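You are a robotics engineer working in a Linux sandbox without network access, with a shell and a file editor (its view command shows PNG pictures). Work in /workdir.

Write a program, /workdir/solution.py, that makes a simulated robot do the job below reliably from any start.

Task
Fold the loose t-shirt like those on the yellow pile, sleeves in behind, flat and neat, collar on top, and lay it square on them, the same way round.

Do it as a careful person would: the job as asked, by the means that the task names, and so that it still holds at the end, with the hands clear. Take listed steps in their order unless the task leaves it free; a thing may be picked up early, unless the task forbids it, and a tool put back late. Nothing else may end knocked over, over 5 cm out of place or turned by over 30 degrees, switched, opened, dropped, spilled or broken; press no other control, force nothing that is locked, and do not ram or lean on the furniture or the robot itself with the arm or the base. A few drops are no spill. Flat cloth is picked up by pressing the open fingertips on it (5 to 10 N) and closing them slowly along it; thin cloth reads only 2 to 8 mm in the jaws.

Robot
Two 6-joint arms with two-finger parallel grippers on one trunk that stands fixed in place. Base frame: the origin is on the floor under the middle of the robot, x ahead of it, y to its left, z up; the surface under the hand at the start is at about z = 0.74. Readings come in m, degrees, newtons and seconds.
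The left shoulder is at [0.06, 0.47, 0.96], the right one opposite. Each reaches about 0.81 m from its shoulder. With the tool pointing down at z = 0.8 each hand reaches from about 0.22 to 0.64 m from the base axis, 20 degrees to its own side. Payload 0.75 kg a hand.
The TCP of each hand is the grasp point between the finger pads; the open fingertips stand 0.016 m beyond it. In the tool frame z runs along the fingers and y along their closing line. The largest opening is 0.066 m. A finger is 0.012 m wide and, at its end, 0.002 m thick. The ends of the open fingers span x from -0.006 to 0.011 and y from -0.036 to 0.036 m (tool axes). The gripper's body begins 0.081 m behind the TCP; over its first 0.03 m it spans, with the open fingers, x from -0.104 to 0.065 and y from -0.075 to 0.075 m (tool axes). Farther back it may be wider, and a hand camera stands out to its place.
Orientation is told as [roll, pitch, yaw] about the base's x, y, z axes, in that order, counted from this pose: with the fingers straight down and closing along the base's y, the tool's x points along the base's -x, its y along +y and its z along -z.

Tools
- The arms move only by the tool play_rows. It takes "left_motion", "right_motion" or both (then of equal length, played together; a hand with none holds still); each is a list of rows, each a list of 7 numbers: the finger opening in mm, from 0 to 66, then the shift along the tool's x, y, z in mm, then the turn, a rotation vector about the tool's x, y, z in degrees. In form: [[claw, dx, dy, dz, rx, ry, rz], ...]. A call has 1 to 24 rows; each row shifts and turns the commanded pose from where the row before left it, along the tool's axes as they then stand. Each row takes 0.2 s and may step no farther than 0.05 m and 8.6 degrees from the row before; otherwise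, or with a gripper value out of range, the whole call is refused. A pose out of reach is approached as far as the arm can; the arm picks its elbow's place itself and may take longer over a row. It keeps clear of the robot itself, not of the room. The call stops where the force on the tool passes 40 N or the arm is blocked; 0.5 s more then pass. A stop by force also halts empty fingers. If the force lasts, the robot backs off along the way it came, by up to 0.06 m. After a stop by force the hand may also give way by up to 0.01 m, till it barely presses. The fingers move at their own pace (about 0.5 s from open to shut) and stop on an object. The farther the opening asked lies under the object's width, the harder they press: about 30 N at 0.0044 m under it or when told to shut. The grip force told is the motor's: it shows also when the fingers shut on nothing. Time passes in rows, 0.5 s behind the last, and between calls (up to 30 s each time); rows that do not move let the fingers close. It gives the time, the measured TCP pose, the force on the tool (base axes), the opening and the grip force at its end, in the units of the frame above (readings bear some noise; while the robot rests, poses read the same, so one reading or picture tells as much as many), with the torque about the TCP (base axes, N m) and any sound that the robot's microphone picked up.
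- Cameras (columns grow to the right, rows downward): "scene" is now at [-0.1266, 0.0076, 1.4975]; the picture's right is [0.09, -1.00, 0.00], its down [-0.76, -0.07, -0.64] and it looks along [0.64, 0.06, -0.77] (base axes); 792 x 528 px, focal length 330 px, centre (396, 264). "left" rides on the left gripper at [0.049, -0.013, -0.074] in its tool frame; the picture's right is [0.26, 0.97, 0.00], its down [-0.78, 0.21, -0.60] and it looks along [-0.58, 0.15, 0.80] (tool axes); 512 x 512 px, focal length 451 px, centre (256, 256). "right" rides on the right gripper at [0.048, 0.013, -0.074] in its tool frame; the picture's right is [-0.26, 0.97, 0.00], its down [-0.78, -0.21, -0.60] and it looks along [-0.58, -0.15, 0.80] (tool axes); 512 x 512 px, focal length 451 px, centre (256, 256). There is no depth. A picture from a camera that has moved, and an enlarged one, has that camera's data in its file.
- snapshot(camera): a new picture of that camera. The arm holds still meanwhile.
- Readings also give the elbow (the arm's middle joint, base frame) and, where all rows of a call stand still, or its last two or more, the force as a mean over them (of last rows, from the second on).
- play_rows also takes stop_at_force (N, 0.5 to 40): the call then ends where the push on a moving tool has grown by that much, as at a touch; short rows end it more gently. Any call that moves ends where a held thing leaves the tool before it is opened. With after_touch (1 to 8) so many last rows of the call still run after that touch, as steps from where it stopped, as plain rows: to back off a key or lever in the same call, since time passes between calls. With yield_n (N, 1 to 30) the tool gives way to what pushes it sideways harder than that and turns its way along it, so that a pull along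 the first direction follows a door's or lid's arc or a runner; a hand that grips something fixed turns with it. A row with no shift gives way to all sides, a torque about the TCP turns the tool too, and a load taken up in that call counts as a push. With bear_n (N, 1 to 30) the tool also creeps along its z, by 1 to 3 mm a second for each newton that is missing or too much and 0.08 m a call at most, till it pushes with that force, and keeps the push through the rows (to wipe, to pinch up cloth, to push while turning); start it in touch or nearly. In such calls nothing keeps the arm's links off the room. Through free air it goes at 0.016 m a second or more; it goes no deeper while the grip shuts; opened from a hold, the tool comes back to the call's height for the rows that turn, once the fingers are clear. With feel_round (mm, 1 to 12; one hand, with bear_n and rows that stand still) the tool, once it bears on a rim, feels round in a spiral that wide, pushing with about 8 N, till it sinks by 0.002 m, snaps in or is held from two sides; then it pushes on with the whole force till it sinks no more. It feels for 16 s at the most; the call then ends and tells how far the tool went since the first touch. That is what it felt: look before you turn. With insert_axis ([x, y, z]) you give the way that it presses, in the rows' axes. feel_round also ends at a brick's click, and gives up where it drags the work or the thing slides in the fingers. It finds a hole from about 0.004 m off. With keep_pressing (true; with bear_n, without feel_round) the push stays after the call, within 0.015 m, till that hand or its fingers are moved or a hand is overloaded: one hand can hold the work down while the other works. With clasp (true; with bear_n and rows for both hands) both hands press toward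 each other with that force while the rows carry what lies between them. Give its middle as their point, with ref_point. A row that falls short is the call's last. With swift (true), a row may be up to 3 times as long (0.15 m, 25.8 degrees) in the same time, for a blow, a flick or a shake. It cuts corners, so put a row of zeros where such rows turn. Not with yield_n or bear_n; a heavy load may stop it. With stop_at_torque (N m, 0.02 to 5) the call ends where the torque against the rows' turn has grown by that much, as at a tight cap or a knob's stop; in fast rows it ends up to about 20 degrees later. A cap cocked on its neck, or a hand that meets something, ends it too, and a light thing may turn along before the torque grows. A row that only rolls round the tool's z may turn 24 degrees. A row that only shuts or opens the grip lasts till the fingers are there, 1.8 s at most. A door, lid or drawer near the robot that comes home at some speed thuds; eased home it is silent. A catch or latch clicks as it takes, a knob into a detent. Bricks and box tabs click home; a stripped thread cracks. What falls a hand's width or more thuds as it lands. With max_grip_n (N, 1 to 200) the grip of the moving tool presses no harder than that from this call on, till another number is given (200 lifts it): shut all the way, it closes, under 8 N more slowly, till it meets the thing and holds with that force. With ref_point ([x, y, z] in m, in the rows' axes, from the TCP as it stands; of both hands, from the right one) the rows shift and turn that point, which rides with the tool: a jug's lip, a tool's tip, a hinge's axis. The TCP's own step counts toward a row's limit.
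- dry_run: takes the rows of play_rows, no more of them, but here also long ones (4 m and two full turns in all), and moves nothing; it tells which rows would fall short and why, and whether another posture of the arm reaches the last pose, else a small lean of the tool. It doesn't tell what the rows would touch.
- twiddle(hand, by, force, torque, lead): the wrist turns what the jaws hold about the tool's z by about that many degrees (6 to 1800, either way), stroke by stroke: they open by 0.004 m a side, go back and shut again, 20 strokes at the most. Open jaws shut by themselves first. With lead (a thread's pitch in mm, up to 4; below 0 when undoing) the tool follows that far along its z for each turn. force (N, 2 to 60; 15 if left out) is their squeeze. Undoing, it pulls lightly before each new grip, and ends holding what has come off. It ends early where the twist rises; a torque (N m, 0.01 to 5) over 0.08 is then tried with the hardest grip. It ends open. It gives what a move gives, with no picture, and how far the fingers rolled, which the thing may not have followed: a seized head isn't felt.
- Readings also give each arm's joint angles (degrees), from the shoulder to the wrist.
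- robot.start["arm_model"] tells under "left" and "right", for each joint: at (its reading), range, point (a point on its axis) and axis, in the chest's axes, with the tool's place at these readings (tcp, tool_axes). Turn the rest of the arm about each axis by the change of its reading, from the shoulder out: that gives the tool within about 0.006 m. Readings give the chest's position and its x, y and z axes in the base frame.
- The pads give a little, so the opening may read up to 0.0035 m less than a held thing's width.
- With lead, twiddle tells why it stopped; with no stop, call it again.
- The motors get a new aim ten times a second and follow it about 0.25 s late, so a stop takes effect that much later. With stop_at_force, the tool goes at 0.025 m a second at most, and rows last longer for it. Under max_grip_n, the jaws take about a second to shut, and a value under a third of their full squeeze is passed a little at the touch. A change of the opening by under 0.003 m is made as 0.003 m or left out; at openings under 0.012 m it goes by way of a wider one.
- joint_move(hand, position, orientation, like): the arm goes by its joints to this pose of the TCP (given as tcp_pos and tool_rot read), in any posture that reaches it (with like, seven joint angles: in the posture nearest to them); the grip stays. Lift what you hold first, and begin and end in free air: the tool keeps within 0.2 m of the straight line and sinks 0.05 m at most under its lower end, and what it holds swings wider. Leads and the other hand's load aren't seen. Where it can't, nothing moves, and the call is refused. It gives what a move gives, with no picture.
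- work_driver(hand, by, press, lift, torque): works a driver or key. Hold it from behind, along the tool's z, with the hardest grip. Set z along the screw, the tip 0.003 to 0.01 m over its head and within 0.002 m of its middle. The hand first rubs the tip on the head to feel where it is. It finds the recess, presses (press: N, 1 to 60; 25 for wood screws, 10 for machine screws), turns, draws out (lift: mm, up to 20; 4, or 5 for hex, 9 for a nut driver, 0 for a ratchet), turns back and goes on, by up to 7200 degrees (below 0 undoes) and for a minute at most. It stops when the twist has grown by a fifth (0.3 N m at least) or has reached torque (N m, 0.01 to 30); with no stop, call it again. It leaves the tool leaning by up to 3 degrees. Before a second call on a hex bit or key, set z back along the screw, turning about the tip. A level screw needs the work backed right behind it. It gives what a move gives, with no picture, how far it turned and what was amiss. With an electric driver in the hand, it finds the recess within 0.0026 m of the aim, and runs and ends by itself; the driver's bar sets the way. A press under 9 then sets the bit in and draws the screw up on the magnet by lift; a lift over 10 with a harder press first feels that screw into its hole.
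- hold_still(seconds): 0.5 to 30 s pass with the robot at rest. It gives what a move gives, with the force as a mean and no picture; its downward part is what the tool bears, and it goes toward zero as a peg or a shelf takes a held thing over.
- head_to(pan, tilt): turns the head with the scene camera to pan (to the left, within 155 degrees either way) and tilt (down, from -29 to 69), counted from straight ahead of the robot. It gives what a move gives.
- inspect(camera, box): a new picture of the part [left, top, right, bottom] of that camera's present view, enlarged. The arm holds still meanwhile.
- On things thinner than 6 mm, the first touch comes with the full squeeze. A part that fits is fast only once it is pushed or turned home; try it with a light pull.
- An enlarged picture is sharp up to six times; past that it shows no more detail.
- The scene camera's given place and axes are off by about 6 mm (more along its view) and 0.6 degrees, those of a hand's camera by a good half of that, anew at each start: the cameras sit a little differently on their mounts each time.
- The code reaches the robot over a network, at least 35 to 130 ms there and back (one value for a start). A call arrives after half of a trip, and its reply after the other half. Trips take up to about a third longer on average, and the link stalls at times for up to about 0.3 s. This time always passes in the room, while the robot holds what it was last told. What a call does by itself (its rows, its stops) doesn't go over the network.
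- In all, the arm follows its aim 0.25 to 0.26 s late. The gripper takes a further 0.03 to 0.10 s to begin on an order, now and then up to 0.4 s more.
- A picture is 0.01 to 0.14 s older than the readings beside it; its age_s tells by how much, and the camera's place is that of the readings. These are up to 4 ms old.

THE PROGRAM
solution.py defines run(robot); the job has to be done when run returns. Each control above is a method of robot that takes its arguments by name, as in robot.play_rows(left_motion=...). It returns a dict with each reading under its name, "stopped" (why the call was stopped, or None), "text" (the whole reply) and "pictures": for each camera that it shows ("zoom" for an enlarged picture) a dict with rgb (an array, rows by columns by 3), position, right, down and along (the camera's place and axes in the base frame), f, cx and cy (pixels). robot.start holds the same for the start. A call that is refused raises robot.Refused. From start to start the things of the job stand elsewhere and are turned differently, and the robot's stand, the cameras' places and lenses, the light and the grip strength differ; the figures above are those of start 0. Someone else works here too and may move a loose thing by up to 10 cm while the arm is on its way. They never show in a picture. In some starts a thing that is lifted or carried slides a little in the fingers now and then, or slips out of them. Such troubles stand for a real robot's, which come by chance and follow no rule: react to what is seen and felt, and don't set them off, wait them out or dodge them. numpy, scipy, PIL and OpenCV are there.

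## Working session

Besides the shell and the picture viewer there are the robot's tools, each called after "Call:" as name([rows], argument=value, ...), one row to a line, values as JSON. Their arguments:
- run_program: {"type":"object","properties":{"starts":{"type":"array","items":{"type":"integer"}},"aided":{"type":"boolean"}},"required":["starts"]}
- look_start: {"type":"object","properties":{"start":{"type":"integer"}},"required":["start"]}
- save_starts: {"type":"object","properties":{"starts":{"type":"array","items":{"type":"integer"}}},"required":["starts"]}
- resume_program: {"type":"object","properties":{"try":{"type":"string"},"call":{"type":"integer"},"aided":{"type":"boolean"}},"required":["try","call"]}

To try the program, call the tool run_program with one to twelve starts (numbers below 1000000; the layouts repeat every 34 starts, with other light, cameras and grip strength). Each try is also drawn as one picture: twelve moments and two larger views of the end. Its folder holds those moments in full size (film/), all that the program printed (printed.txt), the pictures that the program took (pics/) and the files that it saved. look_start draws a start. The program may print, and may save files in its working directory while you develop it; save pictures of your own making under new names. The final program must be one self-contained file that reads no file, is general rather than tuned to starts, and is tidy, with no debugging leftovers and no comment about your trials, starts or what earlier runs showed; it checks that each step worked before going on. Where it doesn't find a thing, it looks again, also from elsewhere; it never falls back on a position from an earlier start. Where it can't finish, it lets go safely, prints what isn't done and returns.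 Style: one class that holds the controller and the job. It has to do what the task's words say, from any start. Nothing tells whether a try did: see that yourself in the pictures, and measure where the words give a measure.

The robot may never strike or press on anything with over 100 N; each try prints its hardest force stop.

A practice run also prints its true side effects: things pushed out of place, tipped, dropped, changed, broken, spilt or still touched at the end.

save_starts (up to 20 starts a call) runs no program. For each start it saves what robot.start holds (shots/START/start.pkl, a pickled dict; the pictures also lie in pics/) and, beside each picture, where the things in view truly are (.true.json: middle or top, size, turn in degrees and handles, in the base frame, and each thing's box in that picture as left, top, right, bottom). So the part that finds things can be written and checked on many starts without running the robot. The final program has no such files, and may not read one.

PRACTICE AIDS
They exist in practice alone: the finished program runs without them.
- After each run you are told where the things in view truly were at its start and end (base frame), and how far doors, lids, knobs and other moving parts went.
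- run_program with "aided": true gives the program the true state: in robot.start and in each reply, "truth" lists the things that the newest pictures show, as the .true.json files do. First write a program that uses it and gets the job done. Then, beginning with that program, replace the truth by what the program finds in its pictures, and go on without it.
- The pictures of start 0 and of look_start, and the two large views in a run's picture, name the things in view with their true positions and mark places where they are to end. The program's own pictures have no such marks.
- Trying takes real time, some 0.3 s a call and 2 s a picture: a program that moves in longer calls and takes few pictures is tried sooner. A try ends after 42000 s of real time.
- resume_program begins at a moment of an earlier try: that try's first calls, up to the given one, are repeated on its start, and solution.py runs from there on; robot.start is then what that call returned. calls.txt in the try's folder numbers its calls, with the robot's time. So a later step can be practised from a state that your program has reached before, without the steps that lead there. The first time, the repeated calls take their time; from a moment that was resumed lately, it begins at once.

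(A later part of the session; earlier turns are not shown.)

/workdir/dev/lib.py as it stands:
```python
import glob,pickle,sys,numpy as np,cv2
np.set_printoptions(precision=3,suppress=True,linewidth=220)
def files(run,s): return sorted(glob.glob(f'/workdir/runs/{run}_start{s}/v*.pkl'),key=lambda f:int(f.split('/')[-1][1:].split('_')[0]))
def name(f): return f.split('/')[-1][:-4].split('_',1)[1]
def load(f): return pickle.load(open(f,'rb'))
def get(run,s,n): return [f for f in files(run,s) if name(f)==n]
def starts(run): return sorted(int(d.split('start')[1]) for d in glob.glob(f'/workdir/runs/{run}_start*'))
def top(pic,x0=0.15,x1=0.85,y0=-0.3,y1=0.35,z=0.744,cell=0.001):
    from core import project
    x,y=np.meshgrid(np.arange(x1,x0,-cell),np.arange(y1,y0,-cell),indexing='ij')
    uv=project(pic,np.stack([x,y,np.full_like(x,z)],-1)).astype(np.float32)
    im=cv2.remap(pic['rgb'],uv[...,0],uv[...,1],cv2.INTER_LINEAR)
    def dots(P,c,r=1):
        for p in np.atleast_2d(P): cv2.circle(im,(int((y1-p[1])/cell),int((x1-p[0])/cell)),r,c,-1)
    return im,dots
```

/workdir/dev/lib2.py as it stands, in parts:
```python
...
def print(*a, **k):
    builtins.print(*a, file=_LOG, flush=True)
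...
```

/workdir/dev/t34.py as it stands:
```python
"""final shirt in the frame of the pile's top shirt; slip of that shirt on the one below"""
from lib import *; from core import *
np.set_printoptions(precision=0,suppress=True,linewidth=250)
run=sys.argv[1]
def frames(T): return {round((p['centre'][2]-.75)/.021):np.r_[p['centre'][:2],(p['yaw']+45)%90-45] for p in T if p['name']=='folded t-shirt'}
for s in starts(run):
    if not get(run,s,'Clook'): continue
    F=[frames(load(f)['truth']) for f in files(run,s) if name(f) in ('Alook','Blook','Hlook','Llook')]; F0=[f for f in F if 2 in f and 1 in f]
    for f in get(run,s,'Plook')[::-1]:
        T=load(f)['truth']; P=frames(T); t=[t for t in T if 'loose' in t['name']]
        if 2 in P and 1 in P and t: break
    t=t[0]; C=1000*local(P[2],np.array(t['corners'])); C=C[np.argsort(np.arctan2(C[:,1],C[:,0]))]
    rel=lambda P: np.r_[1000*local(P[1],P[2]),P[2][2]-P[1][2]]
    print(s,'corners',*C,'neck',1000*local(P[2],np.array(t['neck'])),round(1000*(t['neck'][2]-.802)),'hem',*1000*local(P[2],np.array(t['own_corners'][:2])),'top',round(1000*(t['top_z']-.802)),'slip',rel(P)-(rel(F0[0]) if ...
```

Call:
run_program(starts=[0,3,4,6,7,8,9,10,13,15,16,19], aided=true)

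```text
start 0: the program ran to its end; ended at 250 s after 155 calls; force stops 0; side effects: none; picture: runs/016_start0/film.png
truly, at the start (base frame, m): loose t-shirt middle [0.479, 0.049, 0.742], its own corners (two of the hem, then the upper outer ends) [[0.263, -0.138, 0.742], [0.234, 0.194, 0.742], [0.572, 0.31, 0.743], [0.616, -0.193, 0.743]], the middle of its top edge [0.681, 0.066, 0.742], 100% lying open; folded t-shirt middle [0.484, 0.467, 0.792], turned -77.0 degrees; folded t-shirt middle [0.49, 0.464, 0.771], turned -76.0 degrees
truly, at the end (base frame, m): loose t-shirt middle [0.477, 0.471, 0.815], its own corners (two of the hem, then the upper outer ends) [[0.56, 0.516, 0.812], [0.579, 0.458, 0.815], [0.517, 0.48, 0.811], [0.521, 0.444, 0.818]], the middle of its top edge [0.577, 0.493, 0.813], 26% lying open; folded t-shirt middle [0.487, 0.466, 0.792], turned -75.0 degrees; watch strap box middle [0.328, -0.442, 0.748], turned -86.0 degrees; folded t-shirt middle [0.494, 0.463, 0.771], turned -73.0 degrees; earphone box middle [0.428, -0.442, 0.748], turned -95.0 degrees; folded t-shirt middle [0.497, 0.469, 0.75], turned -74.0 degrees; kraft mailer left inner wall middle [0.343, -0.587, 0.741], turned to 0.0 degrees (shut 90.0, open 0.0); kraft mailer left wall top middle [0.343, -0.618, 0.741], turned to 0.0 degrees (shut 90.0, open 0.0)
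truly, parts that move: kraft mailer left inner wall turns from 90 (shut) to 0 (open) degrees: 0 at the start, 0 to 0 on the way, 0 at the end; kraft mailer left wall top turns from 90 (shut) to 0 (open) degrees: 0 at the start, 0 to 0 on the way, 0 at the end; kraft mailer left outer wall turns from 90 (shut) to 0 (open) degrees: -0 at the start, -0 to -0 on the way, -0 at the end

start 3: the program ran to its end; ended at 237 s after 153 calls; force stops 0; side effects: none; picture: runs/016_start3/film.png
truly, at the start (base frame, m): loose t-shirt middle [0.479, 0.049, 0.742], its own corners (two of the hem, then the upper outer ends) [[0.263, -0.138, 0.742], [0.234, 0.194, 0.742], [0.572, 0.31, 0.743], [0.616, -0.193, 0.743]], the middle of its top edge [0.681, 0.066, 0.742], 100% lying open; folded t-shirt middle [0.472, 0.479, 0.792], turned -103.0 degrees; folded t-shirt middle [0.473, 0.466, 0.771], turned -102.0 degrees
truly, at the end (base frame, m): loose t-shirt middle [0.462, 0.484, 0.814], its own corners (two of the hem, then the upper outer ends) [[0.557, 0.479, 0.811], [0.544, 0.423, 0.812], [0.503, 0.431, 0.812], [0.485, 0.43, 0.811]], the middle of its top edge [0.558, 0.448, 0.81], 26% lying open; folded t-shirt middle [0.476, 0.478, 0.792], turned -103.0 degrees; watch strap box middle [0.328, -0.442, 0.748], turned -86.0 degrees; folded t-shirt middle [0.477, 0.466, 0.771], turned -102.0 degrees; earphone box middle [0.428, -0.442, 0.748], turned -95.0 degrees; folded t-shirt middle [0.482, 0.471, 0.75], turned -104.0 degrees; kraft mailer left inner wall middle [0.343, -0.587, 0.741], turned to 0.0 degrees (shut 90.0, open 0.0); kraft mailer left wall top middle [0.343, -0.618, 0.741], turned to 0.0 degrees (shut 90.0, open 0.0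)
truly, parts that move: kraft mailer left inner wall turns from 90 (shut) to 0 (open) degrees: 0 at the start, 0 to 0 on the way, 0 at the end; kraft mailer left wall top turns from 90 (shut) to 0 (open) degrees: 0 at the start, 0 to 0 on the way, 0 at the end

start 4: the program ran to its end; ended at 291 s after 190 calls; force stops 0; side effects: none; picture: runs/016_start4/film.png
truly, at the start (base frame, m): loose t-shirt middle [0.479, 0.049, 0.742], its own corners (two of the hem, then the upper outer ends) [[0.263, -0.138, 0.742], [0.234, 0.194, 0.742], [0.572, 0.31, 0.743], [0.616, -0.193, 0.743]], the middle of its top edge [0.681, 0.066, 0.742], 100% lying open; folded t-shirt middle [0.431, 0.459, 0.792], turned -110.0 degrees; folded t-shirt middle [0.431, 0.45, 0.771], turned -108.0 degrees; folded t-shirt middle [0.438, 0.456, 0.75], turned -111.0 degrees
truly, at the end (base frame, m): loose t-shirt middle [0.429, 0.46, 0.816], its own corners (two of the hem, then the upper outer ends) [[0.508, 0.46, 0.81], [0.51, 0.379, 0.812], [0.471, 0.489, 0.824], [0.45, 0.413, 0.811]], the middle of its top edge [0.527, 0.413, 0.81], 26% lying open; folded t-shirt middle [0.443, 0.46, 0.792], turned -100.0 degrees; folded t-shirt middle [0.444, 0.447, 0.771], turned -99.0 degrees; watch strap box middle [0.328, -0.442, 0.748], turned -86.0 degrees; folded t-shirt middle [0.448, 0.448, 0.75], turned -100.0 degrees; earphone box middle [0.428, -0.442, 0.748], turned -95.0 degrees; kraft mailer left inner wall middle [0.343, -0.587, 0.741], turned to 0.0 degrees (shut 90.0, open 0.0); kraft mailer left wall top middle [0.343, -0.618, 0.741], turned to 0.0 degrees (shut 90.0, open 0.0)
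truly, parts that move: kraft mailer left inner wall turns from 90 (shut) to 0 (open) degrees: 0 at the start, 0 to 0 on the way, 0 at the end; kraft mailer left wall top turns from 90 (shut) to 0 (open) degrees: 0 at the start, 0 to 0 on the way, 0 at the end

start 6: the program ran to its end; ended at 252 s after 155 calls; force stops 0; side effects: none; picture: runs/016_start6/film.png
truly, at the start (base frame, m): loose t-shirt middle [0.479, 0.049, 0.742], its own corners (two of the hem, then the upper outer ends) [[0.263, -0.138, 0.742], [0.234, 0.194, 0.742], [0.572, 0.31, 0.743], [0.616, -0.193, 0.743]], the middle of its top edge [0.681, 0.066, 0.742], 100% lying open; folded t-shirt middle [0.506, 0.451, 0.792], turned -89.0 degrees; folded t-shirt middle [0.513, 0.446, 0.771], turned -88.0 degrees; folded t-shirt middle [0.516, 0.45, 0.75], turned -90.0 degrees; watch strap box middle [0.328, -0.442, 0.748], turned -86.0 degrees; earphone box middle [0.428, -0.442, 0.748], turned -95.0 degrees
truly, at the end (base frame, m): loose t-shirt middle [0.494, 0.459, 0.813], its own corners (two of the hem, then the upper outer ends) [[0.591, 0.491, 0.812], [0.581, 0.418, 0.817], [0.528, 0.499, 0.816], [0.534, 0.407, 0.812]], the middle of its top edge [0.597, 0.455, 0.81], 27% lying open; watch strap box middle [0.328, -0.442, 0.748], turned -86.0 degrees; folded t-shirt middle [0.505, 0.449, 0.792], turned -91.0 degrees; earphone box middle [0.428, -0.442, 0.748], turned -95.0 degrees; folded t-shirt middle [0.509, 0.444, 0.771], turned -90.0 degrees; folded t-shirt middle [0.513, 0.447, 0.75], turned -91.0 degrees; kraft mailer left inner wall middle [0.343, -0.587, 0.741], turned to 0.0 degrees (shut 90.0, open 0.0); kraft mailer left wall top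 middle [0.343, -0.618, 0.741], turned to 0.0 degrees (shut 90.0, open 0.0)
truly, parts that move: kraft mailer left inner wall turns from 90 (shut) to 0 (open) degrees: 0 at the start, 0 to 0 on the way, 0 at the end; kraft mailer left wall top turns from 90 (shut) to 0 (open) degrees: 0 at the start, 0 to 0 on the way, 0 at the end

start 7: the program ran to its end; ended at 255 s after 159 calls; force stops 0; side effects: none; picture: runs/016_start7/film.png
truly, at the start (base frame, m): loose t-shirt middle [0.479, 0.049, 0.742], its own corners (two of the hem, then the upper outer ends) [[0.263, -0.137, 0.742], [0.234, 0.194, 0.742], [0.572, 0.31, 0.743], [0.616, -0.193, 0.743]], the middle of its top edge [0.681, 0.066, 0.742], 100% lying open; folded t-shirt middle [0.507, 0.448, 0.792], turned -90.0 degrees; folded t-shirt middle [0.513, 0.441, 0.771], turned -89.0 degrees; folded t-shirt middle [0.516, 0.445, 0.75], turned -92.0 degrees; earphone box middle [0.428, -0.442, 0.748], turned -95.0 degrees; watch strap box middle [0.328, -0.442, 0.748], turned -86.0 degrees
truly, at the end (base frame, m): loose t-shirt middle [0.491, 0.451, 0.816], its own corners (two of the hem, then the upper outer ends) [[0.585, 0.47, 0.817], [0.583, 0.398, 0.815], [0.523, 0.507, 0.817], [0.503, 0.388, 0.812]], the middle of its top edge [0.594, 0.455, 0.816], 26% lying open; watch strap box middle [0.328, -0.442, 0.748], turned -86.0 degrees; folded t-shirt middle [0.508, 0.447, 0.792], turned -92.0 degrees; earphone box middle [0.428, -0.442, 0.748], turned -95.0 degrees; folded t-shirt middle [0.511, 0.44, 0.771], turned -92.0 degrees; folded t-shirt middle [0.516, 0.443, 0.75], turned -93.0 degrees; kraft mailer left inner wall middle [0.343, -0.587, 0.741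], turned to 0.0 degrees (shut 90.0, open 0.0); kraft mailer left wall top middle [0.343, -0.618, 0.741], turned to 0.0 degrees (shut 90.0, open 0.0)
truly, parts that move: kraft mailer left inner wall turns from 90 (shut) to 0 (open) degrees: 0 at the start, 0 to 0 on the way, 0 at the end; kraft mailer left wall top turns from 90 (shut) to 0 (open) degrees: 0 at the start, 0 to 0 on the way, 0 at the end

start 8: the program ran to its end; ended at 283 s after 162 calls; force stops 0; side effects: none; picture: runs/016_start8/film.png
truly, at the start (base frame, m): loose t-shirt middle [0.479, 0.049, 0.742], its own corners (two of the hem, then the upper outer ends) [[0.263, -0.137, 0.742], [0.234, 0.194, 0.742], [0.572, 0.31, 0.743], [0.616, -0.193, 0.743]], the middle of its top edge [0.681, 0.066, 0.742], 100% lying open; folded t-shirt middle [0.478, 0.449, 0.792], turned -75.0 degrees; folded t-shirt middle [0.484, 0.445, 0.771], turned -74.0 degrees; folded t-shirt middle [0.488, 0.455, 0.75], turned -77.0 degrees; earphone box middle [0.428, -0.442, 0.748], turned -95.0 degrees; watch strap box middle [0.328, -0.442, 0.748], turned -86.0 degrees
truly, at the end (base frame, m): loose t-shirt middle [0.466, 0.46, 0.814], its own corners (two of the hem, then the upper outer ends) [[0.556, 0.512, 0.812], [0.564, 0.451, 0.817], [0.472, 0.502, 0.82], [0.517, 0.434, 0.814]], the middle of its top edge [0.56, 0.486, 0.811], 27% lying open; folded t-shirt middle [0.482, 0.445, 0.792], turned -76.0 degrees; watch strap box middle [0.328, -0.442, 0.748], turned -86.0 degrees; folded t-shirt middle [0.488, 0.444, 0.771], turned -75.0 degrees; earphone box middle [0.428, -0.442, 0.748], turned -95.0 degrees; folded t-shirt middle [0.492, 0.452, 0.75], turned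 -77.0 degrees; kraft mailer left inner wall middle [0.343, -0.587, 0.741], turned to 0.0 degrees (shut 90.0, open 0.0)
truly, parts that move: kraft mailer left inner wall turns from 90 (shut) to 0 (open) degrees: 0 at the start, 0 to 0 on the way, 0 at the end; kraft mailer left wall top turns from 90 (shut) to 0 (open) degrees: 0 at the start, 0 to 0 on the way, 0 at the end

start 9: the program ran to its end; ended at 236 s after 162 calls; force stops 0; side effects: none; picture: runs/016_start9/film.png
truly, at the start (base frame, m): loose t-shirt middle [0.479, 0.049, 0.742], its own corners (two of the hem, then the upper outer ends) [[0.263, -0.138, 0.742], [0.234, 0.194, 0.742], [0.572, 0.31, 0.743], [0.616, -0.193, 0.743]], the middle of its top edge [0.681, 0.066, 0.742], 100% lying open; folded t-shirt middle [0.433, 0.446, 0.792], turned -80.0 degrees; folded t-shirt middle [0.44, 0.445, 0.771], turned -79.0 degrees; folded t-shirt middle [0.444, 0.452, 0.75], turned -81.0 degrees
truly, at the end (base frame, m): loose t-shirt middle [0.423, 0.439, 0.815], its own corners (two of the hem, then the upper outer ends) [[0.508, 0.483, 0.811], [0.516, 0.41, 0.813], [0.44, 0.491, 0.817], [0.472, 0.407, 0.816]], the middle of its top edge [0.52, 0.469, 0.81], 26% lying open; folded t-shirt middle [0.44, 0.448, 0.792], turned -80.0 degrees; folded t-shirt middle [0.446, 0.448, 0.771], turned -79.0 degrees; watch strap box middle [0.328, -0.442, 0.748], turned -86.0 degrees; folded t-shirt middle [0.449, 0.454, 0.75], turned -79.0 degrees; earphone box middle [0.428, -0.442, 0.748], turned -95.0 degrees; kraft mailer left inner wall middle [0.343, -0.587, 0.741], turned to 0.0 degrees (shut 90.0, open 0.0)
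truly, parts that move: kraft mailer left inner wall turns from 90 (shut) to 0 (open) degrees: 0 at the start, 0 to 0 on the way, 0 at the end; kraft mailer left wall top turns from 90 (shut) to 0 (open) degrees: 0 at the start, 0 to 0 on the way, 0 at the end; kraft mailer left outer wall turns from 90 (shut) to 0 (open) degrees: -0 at the start, -0 to -0 on the way, -0 at the end

start 10: the program ran to its end; ended at 250 s after 152 calls; force stops 0; side effects: none; picture: runs/016_start10/film.png
truly, at the start (base frame, m): loose t-shirt middle [0.479, 0.049, 0.742], its own corners (two of the hem, then the upper outer ends) [[0.263, -0.138, 0.742], [0.234, 0.194, 0.742], [0.572, 0.31, 0.743], [0.616, -0.193, 0.743]], the middle of its top edge [0.681, 0.066, 0.742], 100% lying open; folded t-shirt middle [0.405, 0.447, 0.792], turned -65.0 degrees; folded t-shirt middle [0.411, 0.438, 0.771], turned -64.0 degrees; folded t-shirt middle [0.413, 0.447, 0.75], turned -67.0 degrees; watch strap box middle [0.328, -0.442, 0.748], turned -86.0 degrees
truly, at the end (base frame, m): loose t-shirt middle [0.396, 0.442, 0.815], its own corners (two of the hem, then the upper outer ends) [[0.47, 0.509, 0.812], [0.496, 0.442, 0.812], [0.401, 0.491, 0.816], [0.444, 0.415, 0.815]], the middle of its top edge [0.479, 0.498, 0.811], 27% lying open; folded t-shirt middle [0.409, 0.447, 0.792], turned -63.0 degrees; folded t-shirt middle [0.415, 0.439, 0.771], turned -62.0 degrees; folded t-shirt middle [0.417, 0.446, 0.75], turned -63.0 degrees; watch strap box middle [0.328, -0.442, 0.748], turned -86.0 degrees; earphone box middle [0.428, -0.442, 0.748], turned -95.0 degrees; kraft mailer left inner wall middle [0.343, -0.587, 0.741], turned to 0.0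 degrees (shut 90.0, open 0.0)
truly, parts that move: kraft mailer left inner wall turns from 90 (shut) to 0 (open) degrees: 0 at the start, 0 to 0 on the way, 0 at the end; kraft mailer left wall top turns from 90 (shut) to 0 (open) degrees: 0 at the start, 0 to 0 on the way, 0 at the end

start 13: the program ran to its end; ended at 254 s after 170 calls; force stops 0; side effects: none; picture: runs/016_start13/film.png
truly, at the start (base frame, m): loose t-shirt middle [0.479, 0.049, 0.742], its own corners (two of the hem, then the upper outer ends) [[0.263, -0.138, 0.742], [0.234, 0.194, 0.742], [0.572, 0.31, 0.743], [0.616, -0.193, 0.743]], the middle of its top edge [0.681, 0.066, 0.742], 100% lying open; folded t-shirt middle [0.435, 0.473, 0.792], turned -89.0 degrees; folded t-shirt middle [0.441, 0.468, 0.771], turned -88.0 degrees; folded t-shirt middle [0.444, 0.472, 0.75], turned -91.0 degrees; watch strap box middle [0.328, -0.442, 0.748], turned -86.0 degrees; earphone box middle [0.428, -0.442, 0.748], turned -95.0 degrees
truly, at the end (base frame, m): loose t-shirt middle [0.422, 0.475, 0.813], its own corners (two of the hem, then the upper outer ends) [[0.524, 0.507, 0.812], [0.504, 0.408, 0.81], [0.445, 0.515, 0.816], [0.453, 0.432, 0.807]], the middle of its top edge [0.525, 0.476, 0.811], 28% lying open; folded t-shirt middle [0.436, 0.474, 0.792], turned -90.0 degrees; folded t-shirt middle [0.443, 0.469, 0.771], turned -89.0 degrees; watch strap box middle [0.328, -0.442, 0.748], turned -86.0 degrees; folded t-shirt middle [0.445, 0.471, 0.75], turned -91.0 degrees; earphone box middle [0.428, -0.442, 0.748], turned -95.0 degrees; kraft mailer left inner wall middle [0.343, -0.587, 0.741], turned to 0.0 degrees (shut 90.0, open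 0.0); kraft mailer left wall top middle [0.343, -0.618, 0.741], turned to 0.0 degrees (shut 90.0, open 0.0)
truly, parts that move: kraft mailer left inner wall turns from 90 (shut) to 0 (open) degrees: 0 at the start, 0 to 0 on the way, 0 at the end; kraft mailer left wall top turns from 90 (shut) to 0 (open) degrees: 0 at the start, 0 to 0 on the way, 0 at the end; kraft mailer left outer wall turns from 90 (shut) to 0 (open) degrees: -0 at the start, -0 to -0 on the way, -0 at the end

start 15: the program ran to its end; ended at 263 s after 161 calls; force stops 0; side effects: none; picture: runs/016_start15/film.png
truly, at the start (base frame, m): loose t-shirt middle [0.479, 0.049, 0.742], its own corners (two of the hem, then the upper outer ends) [[0.263, -0.137, 0.742], [0.234, 0.194, 0.742], [0.572, 0.31, 0.743], [0.616, -0.193, 0.743]], the middle of its top edge [0.681, 0.066, 0.742], 100% lying open; folded t-shirt middle [0.396, 0.439, 0.792], turned -75.0 degrees; folded t-shirt middle [0.402, 0.436, 0.771], turned -74.0 degrees; folded t-shirt middle [0.406, 0.445, 0.75], turned -76.0 degrees
truly, at the end (base frame, m): loose t-shirt middle [0.391, 0.447, 0.813], its own corners (two of the hem, then the upper outer ends) [[0.482, 0.491, 0.811], [0.494, 0.421, 0.813], [0.393, 0.484, 0.816], [0.443, 0.405, 0.812]], the middle of its top edge [0.493, 0.458, 0.81], 26% lying open; folded t-shirt middle [0.403, 0.435, 0.792], turned -80.0 degrees; folded t-shirt middle [0.409, 0.435, 0.771], turned -79.0 degrees; watch strap box middle [0.328, -0.442, 0.748], turned -86.0 degrees; folded t-shirt middle [0.413, 0.439, 0.75], turned -80.0 degrees; earphone box middle [0.428, -0.442, 0.748], turned -95.0 degrees; kraft mailer left inner wall middle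 [0.343, -0.587, 0.741], turned to 0.0 degrees (shut 90.0, open 0.0); kraft mailer left wall top middle [0.343, -0.618, 0.741], turned to 0.0 degrees (shut 90.0, open 0.0)
truly, parts that move: kraft mailer left inner wall turns from 90 (shut) to 0 (open) degrees: 0 at the start, 0 to 0 on the way, 0 at the end; kraft mailer left wall top turns from 90 (shut) to 0 (open) degrees: 0 at the start, 0 to 0 on the way, 0 at the end; kraft mailer left outer wall turns from 90 (shut) to 0 (open) degrees: -0 at the start, -0 to -0 on the way, -0 at the end

start 16: the program ran to its end; ended at 220 s after 149 calls; force stops 0; side effects: none; picture: runs/016_start16/film.png
truly, at the start (base frame, m): loose t-shirt middle [0.479, 0.049, 0.742], its own corners (two of the hem, then the upper outer ends) [[0.263, -0.138, 0.742], [0.234, 0.194, 0.742], [0.572, 0.31, 0.743], [0.616, -0.193, 0.743]], the middle of its top edge [0.681, 0.066, 0.742], 100% lying open; folded t-shirt middle [0.48, 0.451, 0.792], turned -77.0 degrees; folded t-shirt middle [0.487, 0.449, 0.771], turned -76.0 degrees; folded t-shirt middle [0.491, 0.457, 0.75], turned -78.0 degrees; watch strap box middle [0.328, -0.442, 0.748], turned -86.0 degrees; earphone box middle [0.428, -0.442, 0.748], turned -95.0 degrees
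truly, at the end (base frame, m): loose t-shirt middle [0.458, 0.446, 0.815], its own corners (two of the hem, then the upper outer ends) [[0.536, 0.489, 0.815], [0.56, 0.435, 0.812], [0.477, 0.482, 0.813], [0.477, 0.424, 0.807]], the middle of its top edge [0.557, 0.474, 0.813], 27% lying open; folded t-shirt middle [0.476, 0.441, 0.792], turned -77.0 degrees; watch strap box middle [0.328, -0.442, 0.748], turned -86.0 degrees; folded t-shirt middle [0.482, 0.439, 0.771], turned -76.0 degrees; earphone box middle [0.428, -0.442, 0.748], turned -95.0 degrees; folded t-shirt middle [0.486, 0.439, 0.75], turned -79.0 degrees; kraft mailer left inner wall middle [0.343, -0.587, 0.741], turned to 0.0 degrees (shut 90.0, open 0.0); kraft mailer left wall top middle [0.343, -0.618, 0.741], turned to 0.0 degrees (shut 90.0, open 0.0)
truly, parts that move: kraft mailer left inner wall turns from 90 (shut) to 0 (open) degrees: 0 at the start, 0 to 0 on the way, 0 at the end; kraft mailer left wall top turns from 90 (shut) to 0 (open) degrees: 0 at the start, 0 to 0 on the way, 0 at the end

start 19: the program ran to its end; ended at 239 s after 157 calls; force stops 0; side effects: none; picture: runs/016_start19/film.png
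truly, at the start (base frame, m): loose t-shirt middle [0.479, 0.049, 0.742], its own corners (two of the hem, then the upper outer ends) [[0.263, -0.138, 0.742], [0.234, 0.194, 0.742], [0.572, 0.31, 0.743], [0.616, -0.193, 0.743]], the middle of its top edge [0.681, 0.066, 0.742], 100% lying open; folded t-shirt middle [0.501, 0.451, 0.792], turned -68.0 degrees; folded t-shirt middle [0.507, 0.443, 0.771], turned -67.0 degrees; folded t-shirt middle [0.51, 0.453, 0.75], turned -69.0 degrees; watch strap box middle [0.328, -0.442, 0.748], turned -86.0 degrees; earphone box middle [0.428, -0.442, 0.748], turned -95.0 degrees
truly, at the end (base frame, m): loose t-shirt middle [0.478, 0.467, 0.814], its own corners (two of the hem, then the upper outer ends) [[0.544, 0.55, 0.815], [0.596, 0.458, 0.813], [0.539, 0.453, 0.807], [0.52, 0.459, 0.807]], the middle of its top edge [0.567, 0.528, 0.815], 28% lying open; watch strap box middle [0.328, -0.442, 0.748], turned -86.0 degrees; folded t-shirt middle [0.493, 0.466, 0.792], turned -62.0 degrees; earphone box middle [0.428, -0.442, 0.748], turned -95.0 degrees; folded t-shirt middle [0.498, 0.459, 0.771], turned -60.0 degrees; folded t-shirt middle [0.504, 0.453, 0.75], turned -65.0 degrees; kraft mailer left inner wall middle [0.343, -0.587, 0.741], turned to 0.0 degrees (shut 90.0, open 0.0); kraft mailer left wall top middle [0.343, -0.618, 0.741], turned to 0.0 degrees (shut 90.0, open 0.0)
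truly, parts that move: kraft mailer left inner wall turns from 90 (shut) to 0 (open) degrees: 0 at the start, 0 to 0 on the way, 0 at the end; kraft mailer left wall top turns from 90 (shut) to 0 (open) degrees: 0 at the start, 0 to 0 on the way, 0 at the end
```

```bash
cd /workdir/dev; python3 rows.py 016 390 0,3,4,6,7,8,9,10,13,15,16,19 Clook:0@0.4,0.17,0.81,0.17 4; python3 t34.py 016 | sed 's/\. */ /g; s/  */ /g'; cd ../runs; for s in 0 3 4 6 7 8 9 10 13 15 16 19; do echo "--- $s"; grep -E "^(start|SETBACK|lift check|miss|lead|stack|length|Trace)" 016_start$s/log.txt | sed 's/  */ /g; s/(np.float64.*) //' | cut -c1-70 | tr '\n' ';'; echo; cat 016_start$s/printed.txt; done
```

```text
0 corners [-107 -79 ] [ 89 -88 ] [95 89 ] [-102 99 ] neck [94 3 ] 11 hem [83 29 ] [ 87 -32 ] top 43 slip [-1 1 -1 ]
3 corners [-117 -70 ] [ 83 -90 ] [87 84 ] [-108 97 ] neck [ 87 -11 ] 8 hem [79 19 ] [ 79 -38 ] top 40 slip [ 0 -1 0 ]
4 corners [-107 -78 ] [ 62 -111 ] [75 88 ] [-101 102 ] neck [ 91 -32 ] 8 hem [64 11 ] [ 80 -68 ] top 37 slip [-0 4 1 ]
6 corners [-110 -79 ] [ 81 -86 ] [ 86 106 ] [-109 99 ] neck [92 8 ] 8 hem [85 43 ] [ 77 -30 ] top 35 slip [ 3 -0 0 ]
7 corners [-109 -80 ] [ 75 -93 ] [100 83 ] [-108 93 ] neck [86 11 ] 14 hem [76 26 ] [ 77 -46 ] top 40 slip [ 3 -0 1 ]
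8 corners [-112 -71 ] [ 92 -65 ] [ 93 112 ] [-107 107 ] neck [86 21 ] 9 hem [88 47 ] [ 81 -14 ] top 42 slip [-1 -3 0 ]
9 corners [-109 -100 ] [ 90 -82 ] [66 95 ] [-119 75 ] neck [82 7 ] 8 hem [73 23 ] [ 68 -51 ] top 38 slip [ 1 -1 0 ]
10 corners [-109 -88 ] [ 84 -84 ] [92 90 ] [-116 88 ] neck [86 14 ] 9 hem [82 28 ] [ 75 -44 ] top 42 slip [-0 -1 0 ]
13 corners [-109 -88 ] [ 82 -102 ] [96 98 ] [-107 96 ] neck [89 2 ] 9 hem [88 33 ] [ 68 -66 ] top 36 slip [-1 -0 0 ]
15 corners [-118 -68 ] [ 87 -84 ] [ 97 108 ] [-100 105 ] neck [93 7 ] 8 hem [88 41 ] [ 87 -30 ] top 32 slip [-1 -3 0 ]
16 corners [-107 -85 ] [ 92 -73 ] [86 95 ] [-117 93 ] neck [86 14 ] 11 hem [69 33 ] [ 80 -25 ] top 42 slip [ 1 -0 0 ]
19 corners [-110 -82 ] [ 80 -96 ] [ 85 103 ] [-110 97 ] neck [94 20 ] 13 hem [84 50 ] [ 87 -55 ] top 37 slip [ 2 -1 -1 ]
--- 0
start 0 (0.047, 0.023, 20, 5.5, 0.3) False;length 0.2371518807050421;length 0.2364240636907429;length 0.23291748871901952;lift check 173 -25;miss [-49.2 12.1] False [30.1 38.6] 2;lead [21.1 28. ] 8;miss [-23.5 14.8] False [ 2.6 15.8] 2;lead [23.1 40.7] 8;miss [-14.4 12.8] False [-3.7 3.5] 3;stack [-9.6 13.2] [-12.7 1.4 17.7 22.9];
--- 3
start 3 (0.047, 0.028, 20, 5.5, 0.3) True;length 0.23653381723480515;lift check 110 -30;miss [-50.2 19.6] False [26.9 28.7] 13;miss [-37.5 6.4] False [ 8.3 16.1] -3;lead [15.6 29.5] -5;miss [-29.6 5.2] False [2.2 5.2] -2;lead [17.3 33.7] -5;miss [-27.3 4.7] False [0.454 2.52 ] -2;stack [-22.1 4.7] [-18.6 0.2 10.9 14.1];
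--- 4
start 4 (0.049, 0.025, 14, 6, 0.6) False;SETBACK the fingers get no hold of the cloth;length 0.24554745563568714;length 0.22897759825634548;lift check 110 -30;miss [-42.1 21.9] False [20.9 10.6] 23;miss [-44.4 4.1] False [18. 26.6] -6;lead [17.3 19.9] -15;miss [-28. 4.7] False [ 0.6 14.7] -9;lead [17.8 31.7] -15;miss [-20.7 4. ] False [-4.2 8.4] -9;lead [17.8 38.4] -15;miss [-16.8 2.8] False [-6.2 2.7] -8;stack [-13.4 2.6] [-18.1 -1.7 10.5 12.9];
--- 6
start 6 (0.047, 0.023, 20, 6, 0.6) True;length 0.23551198655798916;lift check 101 -25;miss [-44.3 5.7] False [28.7 27.4] 2;miss [-30.7 5.7] False [13.5 19. ] -3;lead [21.5 30.5] 6;miss [-19.2 5.3] False [3. 5.9] -1;lead [23.9 35.2] 6;miss [-15.6 4.7] False [0.399 1.674] -1;stack [-14.2 6.9] [-15.5 1.3 17.4 22.9];
--- 7
start 7 (0.047, 0.028, 20, 5.5, 0.3) False;length 0.24259210817056515;length 0.24136535421955166;length 0.2377585067559308;lift check 130 -11;miss [-54.8 10.9] False [27. 23.7] 8;lead [18.6 21.9] 8;miss [-38.6 11.8] False [9. 8.1] 7;lead [25.8 28.4] 8;miss [-31.2 12. ] False [1.663 1.298] 7;stack [-27.2 11.1] [-15. 0.4 11.6 13.9];
--- 8
start 8 (0.049, 0.025, 14, 5.5, 0.3) True;length 0.23244956826262078;length 0.2323005405431029;length 0.2302786056106127;lift check 143 -35;miss [-32.5 -5.2] False [-1.5 14.9] -20;miss [-36.8 13.1] False [13. 18.8] 5;lead [-9.1 17.9] 28;miss [-25.9 11.8] False [3.6 6.8] 5;lead [-6.2 23.3] 28;miss [-21.4 11.2] False [-1.494 1.968] 4;stack [-11.1 5.9] [-19.3 7. 17.7 34.7];
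--- 9
start 9 (0.047, 0.023, 20, 6, 0.6) False;length 0.23949821971445223;length 0.23338758555422817;lift check 147 -40;miss [-45.5 -5.5] False [29.7 24.4] -7;lead [20.7 22.5] 8;miss [-24.9 -4.1] False [4.7 2.1] -8;stack [-19.9 -2. ] [-21.7 -0.6 10.3 18.6];
--- 10
start 10 (0.047, 0.028, 20, 6, 0.6) True;length 0.23615444667086205;lift check 138 -24;miss [-47.1 0.7] False [26.9 26.9] -4;miss [-37.9 5.1] False [15.3 12.8] 2;lead [21.2 25.1] 12;miss [-25.3 6.1] False [3.4 1.2] 2;stack [-20.3 6.2] [-18. -0.2 10.6 15.3];
--- 13
start 13 (0.049, 0.025, 14, 5.5, 0.3) False;length 0.2350163056480834;length 0.23489685749057304;length 0.23281029586007884;lift check 138 -37;miss [-40.9 3.8] False [19.8 20.2] -1;lead [12.8 19.2] 8;miss [-26.9 5.6] False [5.1 7.2] -1;lead [16.9 25. ] 8;miss [-21.9 6.1] False [0.933 2.682] 0;stack [-18. 8.1] [-18.1 0.7 14. 16. ];
--- 15
start 15 (0.047, 0.023, 20, 5.5, 0.3) True;length 0.2369610128672932;length 0.2363837324031477;length 0.2352042553722219;lift check 172 -40;miss [-34.1 2.2] False [ 9.7 12.4] -4;miss [-39.4 11.3] False [17.3 30.2] -2;lead [ 5.6 24.6] 12;miss [-22.1 12.9] False [-1. 11.7] 0;lead [ 5.6 34. ] 12;miss [-15.7 11.2] False [-4.4 1.9] 2;stack [-12.6 12.9] [-9.5 1.4 16.2 23.5];
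--- 16
start 16 (0.047, 0.028, 20, 6, 0.6) False;length 0.23783803517900876;length 0.23618445208381278;length 0.2307334336608628;lift check 97 -39;miss [-52.4 -12.2] False [34.1 32.1] -16;miss [-35.9 5.7] False [16.9 10.1] 5;lead [29.6 28.2] 24;miss [-25.5 6.3] False [4.8 0.4] 4;stack [-22.4 7.4] [-18.8 1. 20.2 26.5];
--- 19
start 19 (0.049, 0.025, 14, 6, 0.6) True;length 0.23634508093067766;lift check 95 -37;miss [-29.1 -8.8] False [11.4 15.3] -16;miss [-33.3 4.7] False [23.1 29.1] -4;lead [11.9 26.5] 24;miss [-15.7 2.1] False [9.1 9.4] -3;lead [19.2 34. ] 24;miss [-7.7 1.7] False [2.035 1.731] -3;stack [-7.7 5.5] [-13.9 1.8 19.6 25.7];
```

View /workdir/view/a.png

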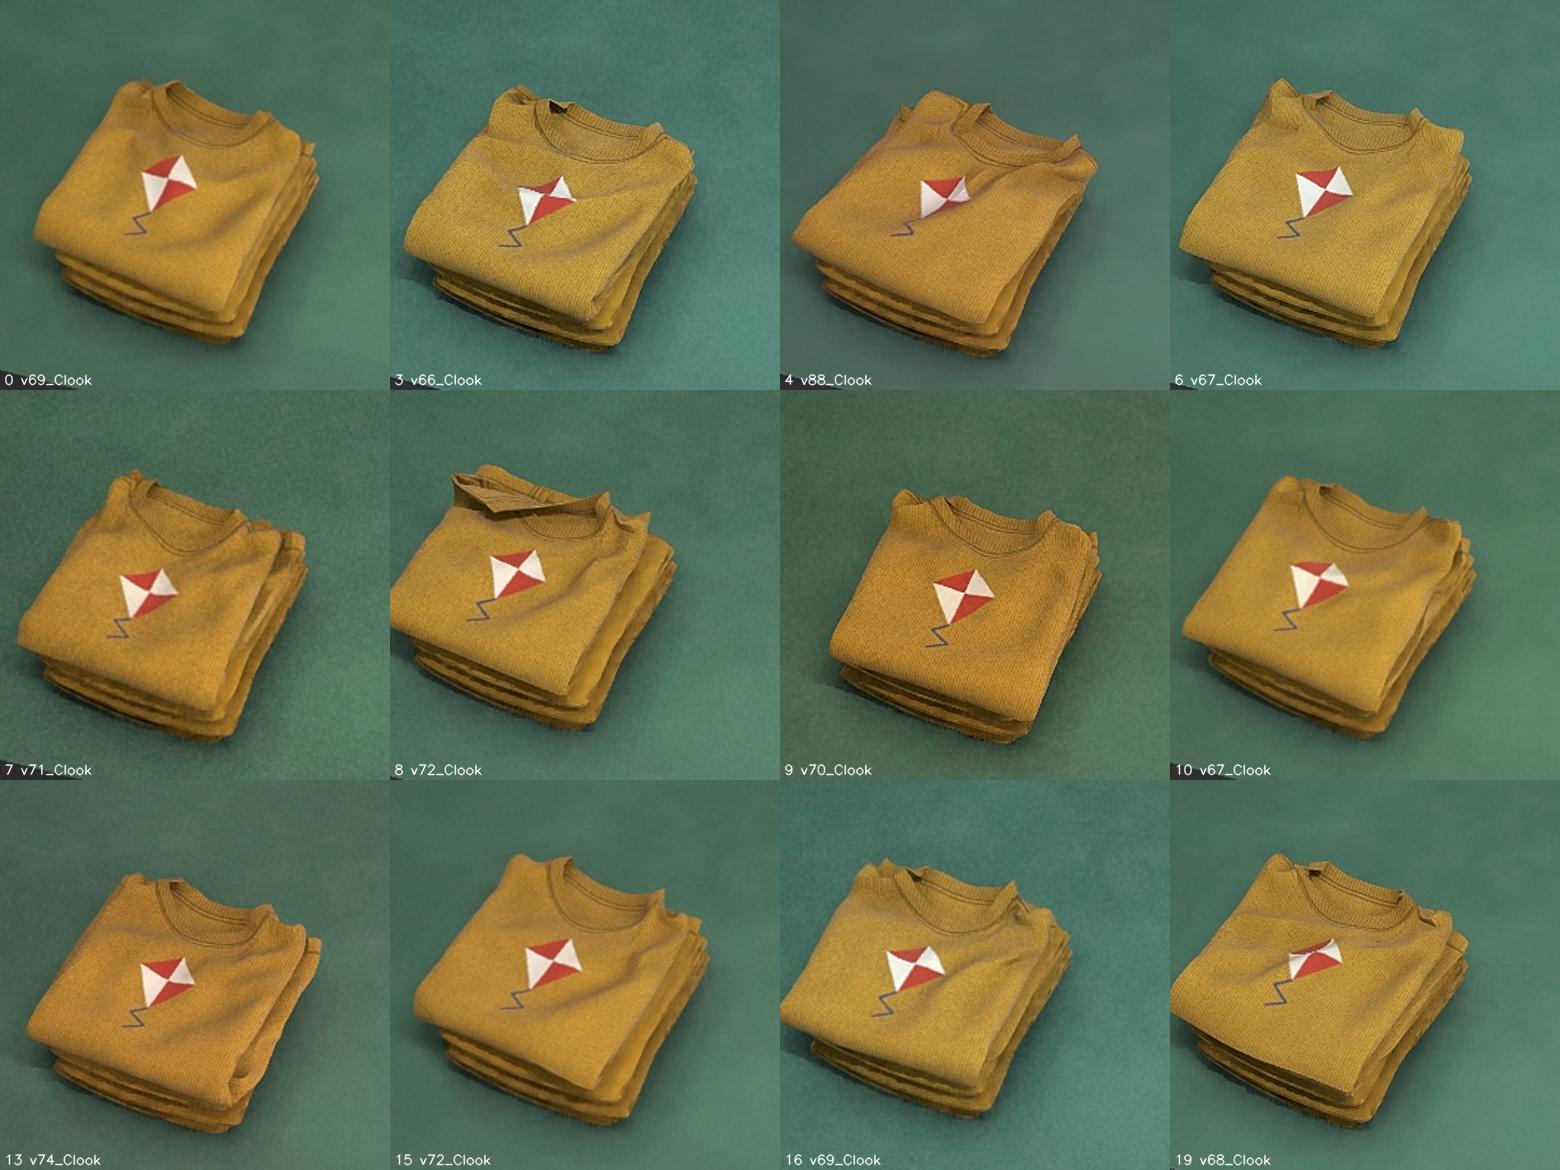

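```bash
cd /workdir/dev; python3 t35.py 016 | sed 's/\. */ /g; s/  */ /g'; ls ../runs/016_start6/film; python3 -c "
from PIL import Image
print(Image.open('/workdir/runs/016_start6/film.png').size)"
```

```text
0 | pre neck 221 end [214 213 ] hem [180 186 ] w 181 | hang [162 179 ] | last neck 164 end [154 167 ] hem [169 173 ] w 186 tips 150 h [34 34 ] | end neck 198 end [197 198 ] hem [186 193 ] w 173
3 | pre neck 221 end [209 213 ] hem [186 187 ] w 186 | hang [144 139 ] | last neck 161 end [154 170 ] hem [167 176 ] w 178 tips 137 h [35 34 ] | end neck 200 end [192 204 ] hem [189 193 ] w 173
4 | pre neck 225 end [221 222 ] hem [175 187 ] w 163 | hang [171 148 ] | last neck 159 end [151 188 ] hem [162 172 ] w 180 tips 123 h [34 37 ] | end neck 199 end [167 181 ] hem [167 193 ] w 200
6 | pre neck 220 end [211 211 ] hem [187 180 ] w 182 | hang [157 114 ] | last neck 155 end [157 151 ] hem [165 168 ] w 190 tips 139 h [35 36 ] | end neck 199 end [195 191 ] hem [194 185 ] w 190
7 | pre neck 219 end [216 213 ] hem [195 188 ] w 161 | hang [152 160 ] | last neck 156 end [152 162 ] hem [162 164 ] w 188 tips 115 h [36 37 ] | end neck 193 end [203 189 ] hem [183 188 ] w 177
8 | pre neck 222 end [210 213 ] hem [186 185 ] w 188 | hang [154 101 ] | last neck 127 end [144 152 ] hem [146 154 ] w 176 tips 149 h [36 36 ] | end neck 161 end [205 199 ] hem [198 189 ] w 175
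9 | pre neck 219 end [213 209 ] hem [182 176 ] w 183 | hang [153 167 ] | last neck 152 end [155 142 ] hem [162 154 ] w 195 tips 139 h [36 36 ] | end neck 195 end [186 195 ] hem [188 176 ] w 179
10 | pre neck 219 end [209 210 ] hem [190 180 ] w 187 | hang [172 150 ] | last neck 157 end [159 159 ] hem [160 164 ] w 189 tips 126 h [36 37 ] | end neck 198 end [205 195 ] hem [195 186 ] w 175
13 | pre neck 219 end [211 207 ] hem [191 181 ] w 186 | hang [163 130 ] | last neck 141 end [142 148 ] hem [154 148 ] w 212 tips 128 h [34 34 ] | end neck 197 end [201 193 ] hem [195 178 ] w 200
15 | pre neck 222 end [213 215 ] hem [186 190 ] w 183 | hang [159 105 ] | last neck 142 end [148 159 ] hem [163 162 ] w 193 tips 152 h [35 38 ] | end neck 201 end [202 198 ] hem [196 197 ] w 191
16 | pre neck 221 end [210 211 ] hem [188 185 ] w 191 | hang [ 88 136 ] | last neck 151 end [156 157 ] hem [156 165 ] w 181 tips 126 h [34 39 ] | end neck 198 end [199 200 ] hem [181 191 ] w 169
19 | pre neck 223 end [213 217 ] hem [194 183 ] w 179 | hang [159 86 ] | last neck 155 end [150 166 ] hem [170 164 ] w 195 tips 132 h [35 37 ] | end neck 203 end [193 193 ] hem [194 199 ] w 198
00_0s.png
01_19s.png
02_34s.png
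03_56s.png
04_76s.png
05_94s.png
06_113s.png
07_135s.png
08_163s.png
09_196s.png
10_219s.png
11_252s.png
(1280, 1000)
```

View /workdir/runs/016_start6/film.png

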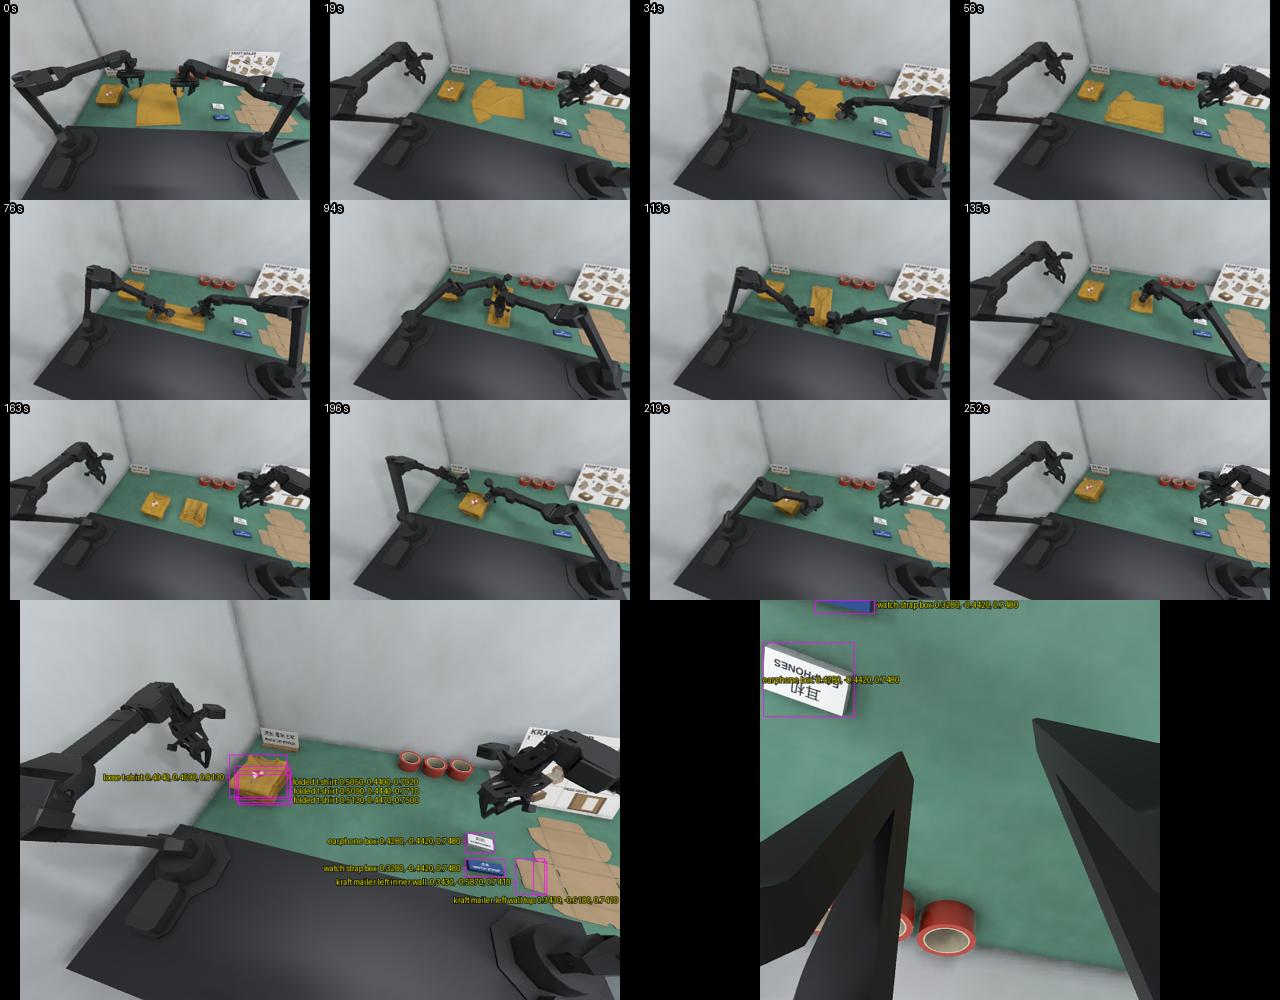

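```bash
cd /workdir/runs; for r in 002_start0 003_start1 004_start1 005_start1 016_start6; do echo $r; grep -h "real=" $r/log.txt $r/printed.txt 2>/dev/null| tail -1; done; nproc; grep -n "Llast\|Lopen\|Lhover" 016_start{6,8,0,19}/log.txt | tail -22; tail -32 016_start6/calls.txt | cut -c1-150 | head -12; cd ../dev; python3 rows.py 016 390 6,8,19 Llook:-1@0.15 Llast:0@0.43,0.17,0.82,0.15 Lopen:0@0.43,0.17,0.82,0.15 Clook:0@0.43,0.17,0.82,0.15 4
```

```text
002_start0
[lift] t=18.6 real=266 stop=None
003_start1
[look] t=11.1 real=38 stop=None
004_start1
[side] t=33.9 real=311 stop=None
005_start1
[end] t=152.9 real=2468 stop=None
016_start6
== v76 Plook call=154 t=251 real=5776
2
016_start6/log.txt:152:== v44 Lhover call=83 t=135 real=2873
016_start6/log.txt:165:== v46 Lhover call=89 t=151 real=3386
016_start6/log.txt:184:== v48 Lhover call=100 t=168 real=3463
016_start6/log.txt:231:== v65 Llast call=127 t=196 real=5417
016_start6/log.txt:235:== v66 Lopen call=129 t=197 real=5465
016_start8/log.txt:169:== v47 Lhover call=90 t=134 real=2895
016_start8/log.txt:181:== v49 Lhover call=96 t=149 real=3363
016_start8/log.txt:193:== v51 Lhover call=101 t=157 real=3467
016_start8/log.txt:212:== v53 Lhover call=112 t=173 real=3553
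016_start8/log.txt:259:== v70 Llast call=139 t=235 real=6482
016_start8/log.txt:263:== v71 Lopen call=141 t=237 real=6518
016_start0/log.txt:162:== v46 Lhover call=87 t=126 real=2521
016_start0/log.txt:174:== v48 Lhover call=93 t=142 real=3088
016_start0/log.txt:186:== v50 Lhover call=98 t=150 real=3201
016_start0/log.txt:205:== v52 Lhover call=109 t=167 real=3274
016_start0/log.txt:243:== v67 Llast call=132 t=205 real=5493
016_start0/log.txt:247:== v68 Lopen call=134 t=207 real=5533
016_start19/log.txt:158:== v45 Lhover call=85 t=122 real=2487
016_start19/log.txt:171:== v47 Lhover call=91 t=138 real=3053
016_start19/log.txt:190:== v49 Lhover call=102 t=154 real=3142
016_start19/log.txt:237:== v66 Llast call=129 t=180 real=4884
016_start19/log.txt:241:== v67 Lopen call=131 t=182 real=4985
124 194.9 s inspect
125 195.7 s play_rows
126 195.8 s inspect
127 196.0 s inspect
128 197.2 s play_rows
129 197.4 s inspect
130 199.2 s play_rows
131 202.6 s play_rows
132 202.7 s inspect
133 204.0 s play_rows
134 204.1 s inspect
135 207.5 s play_rows
```

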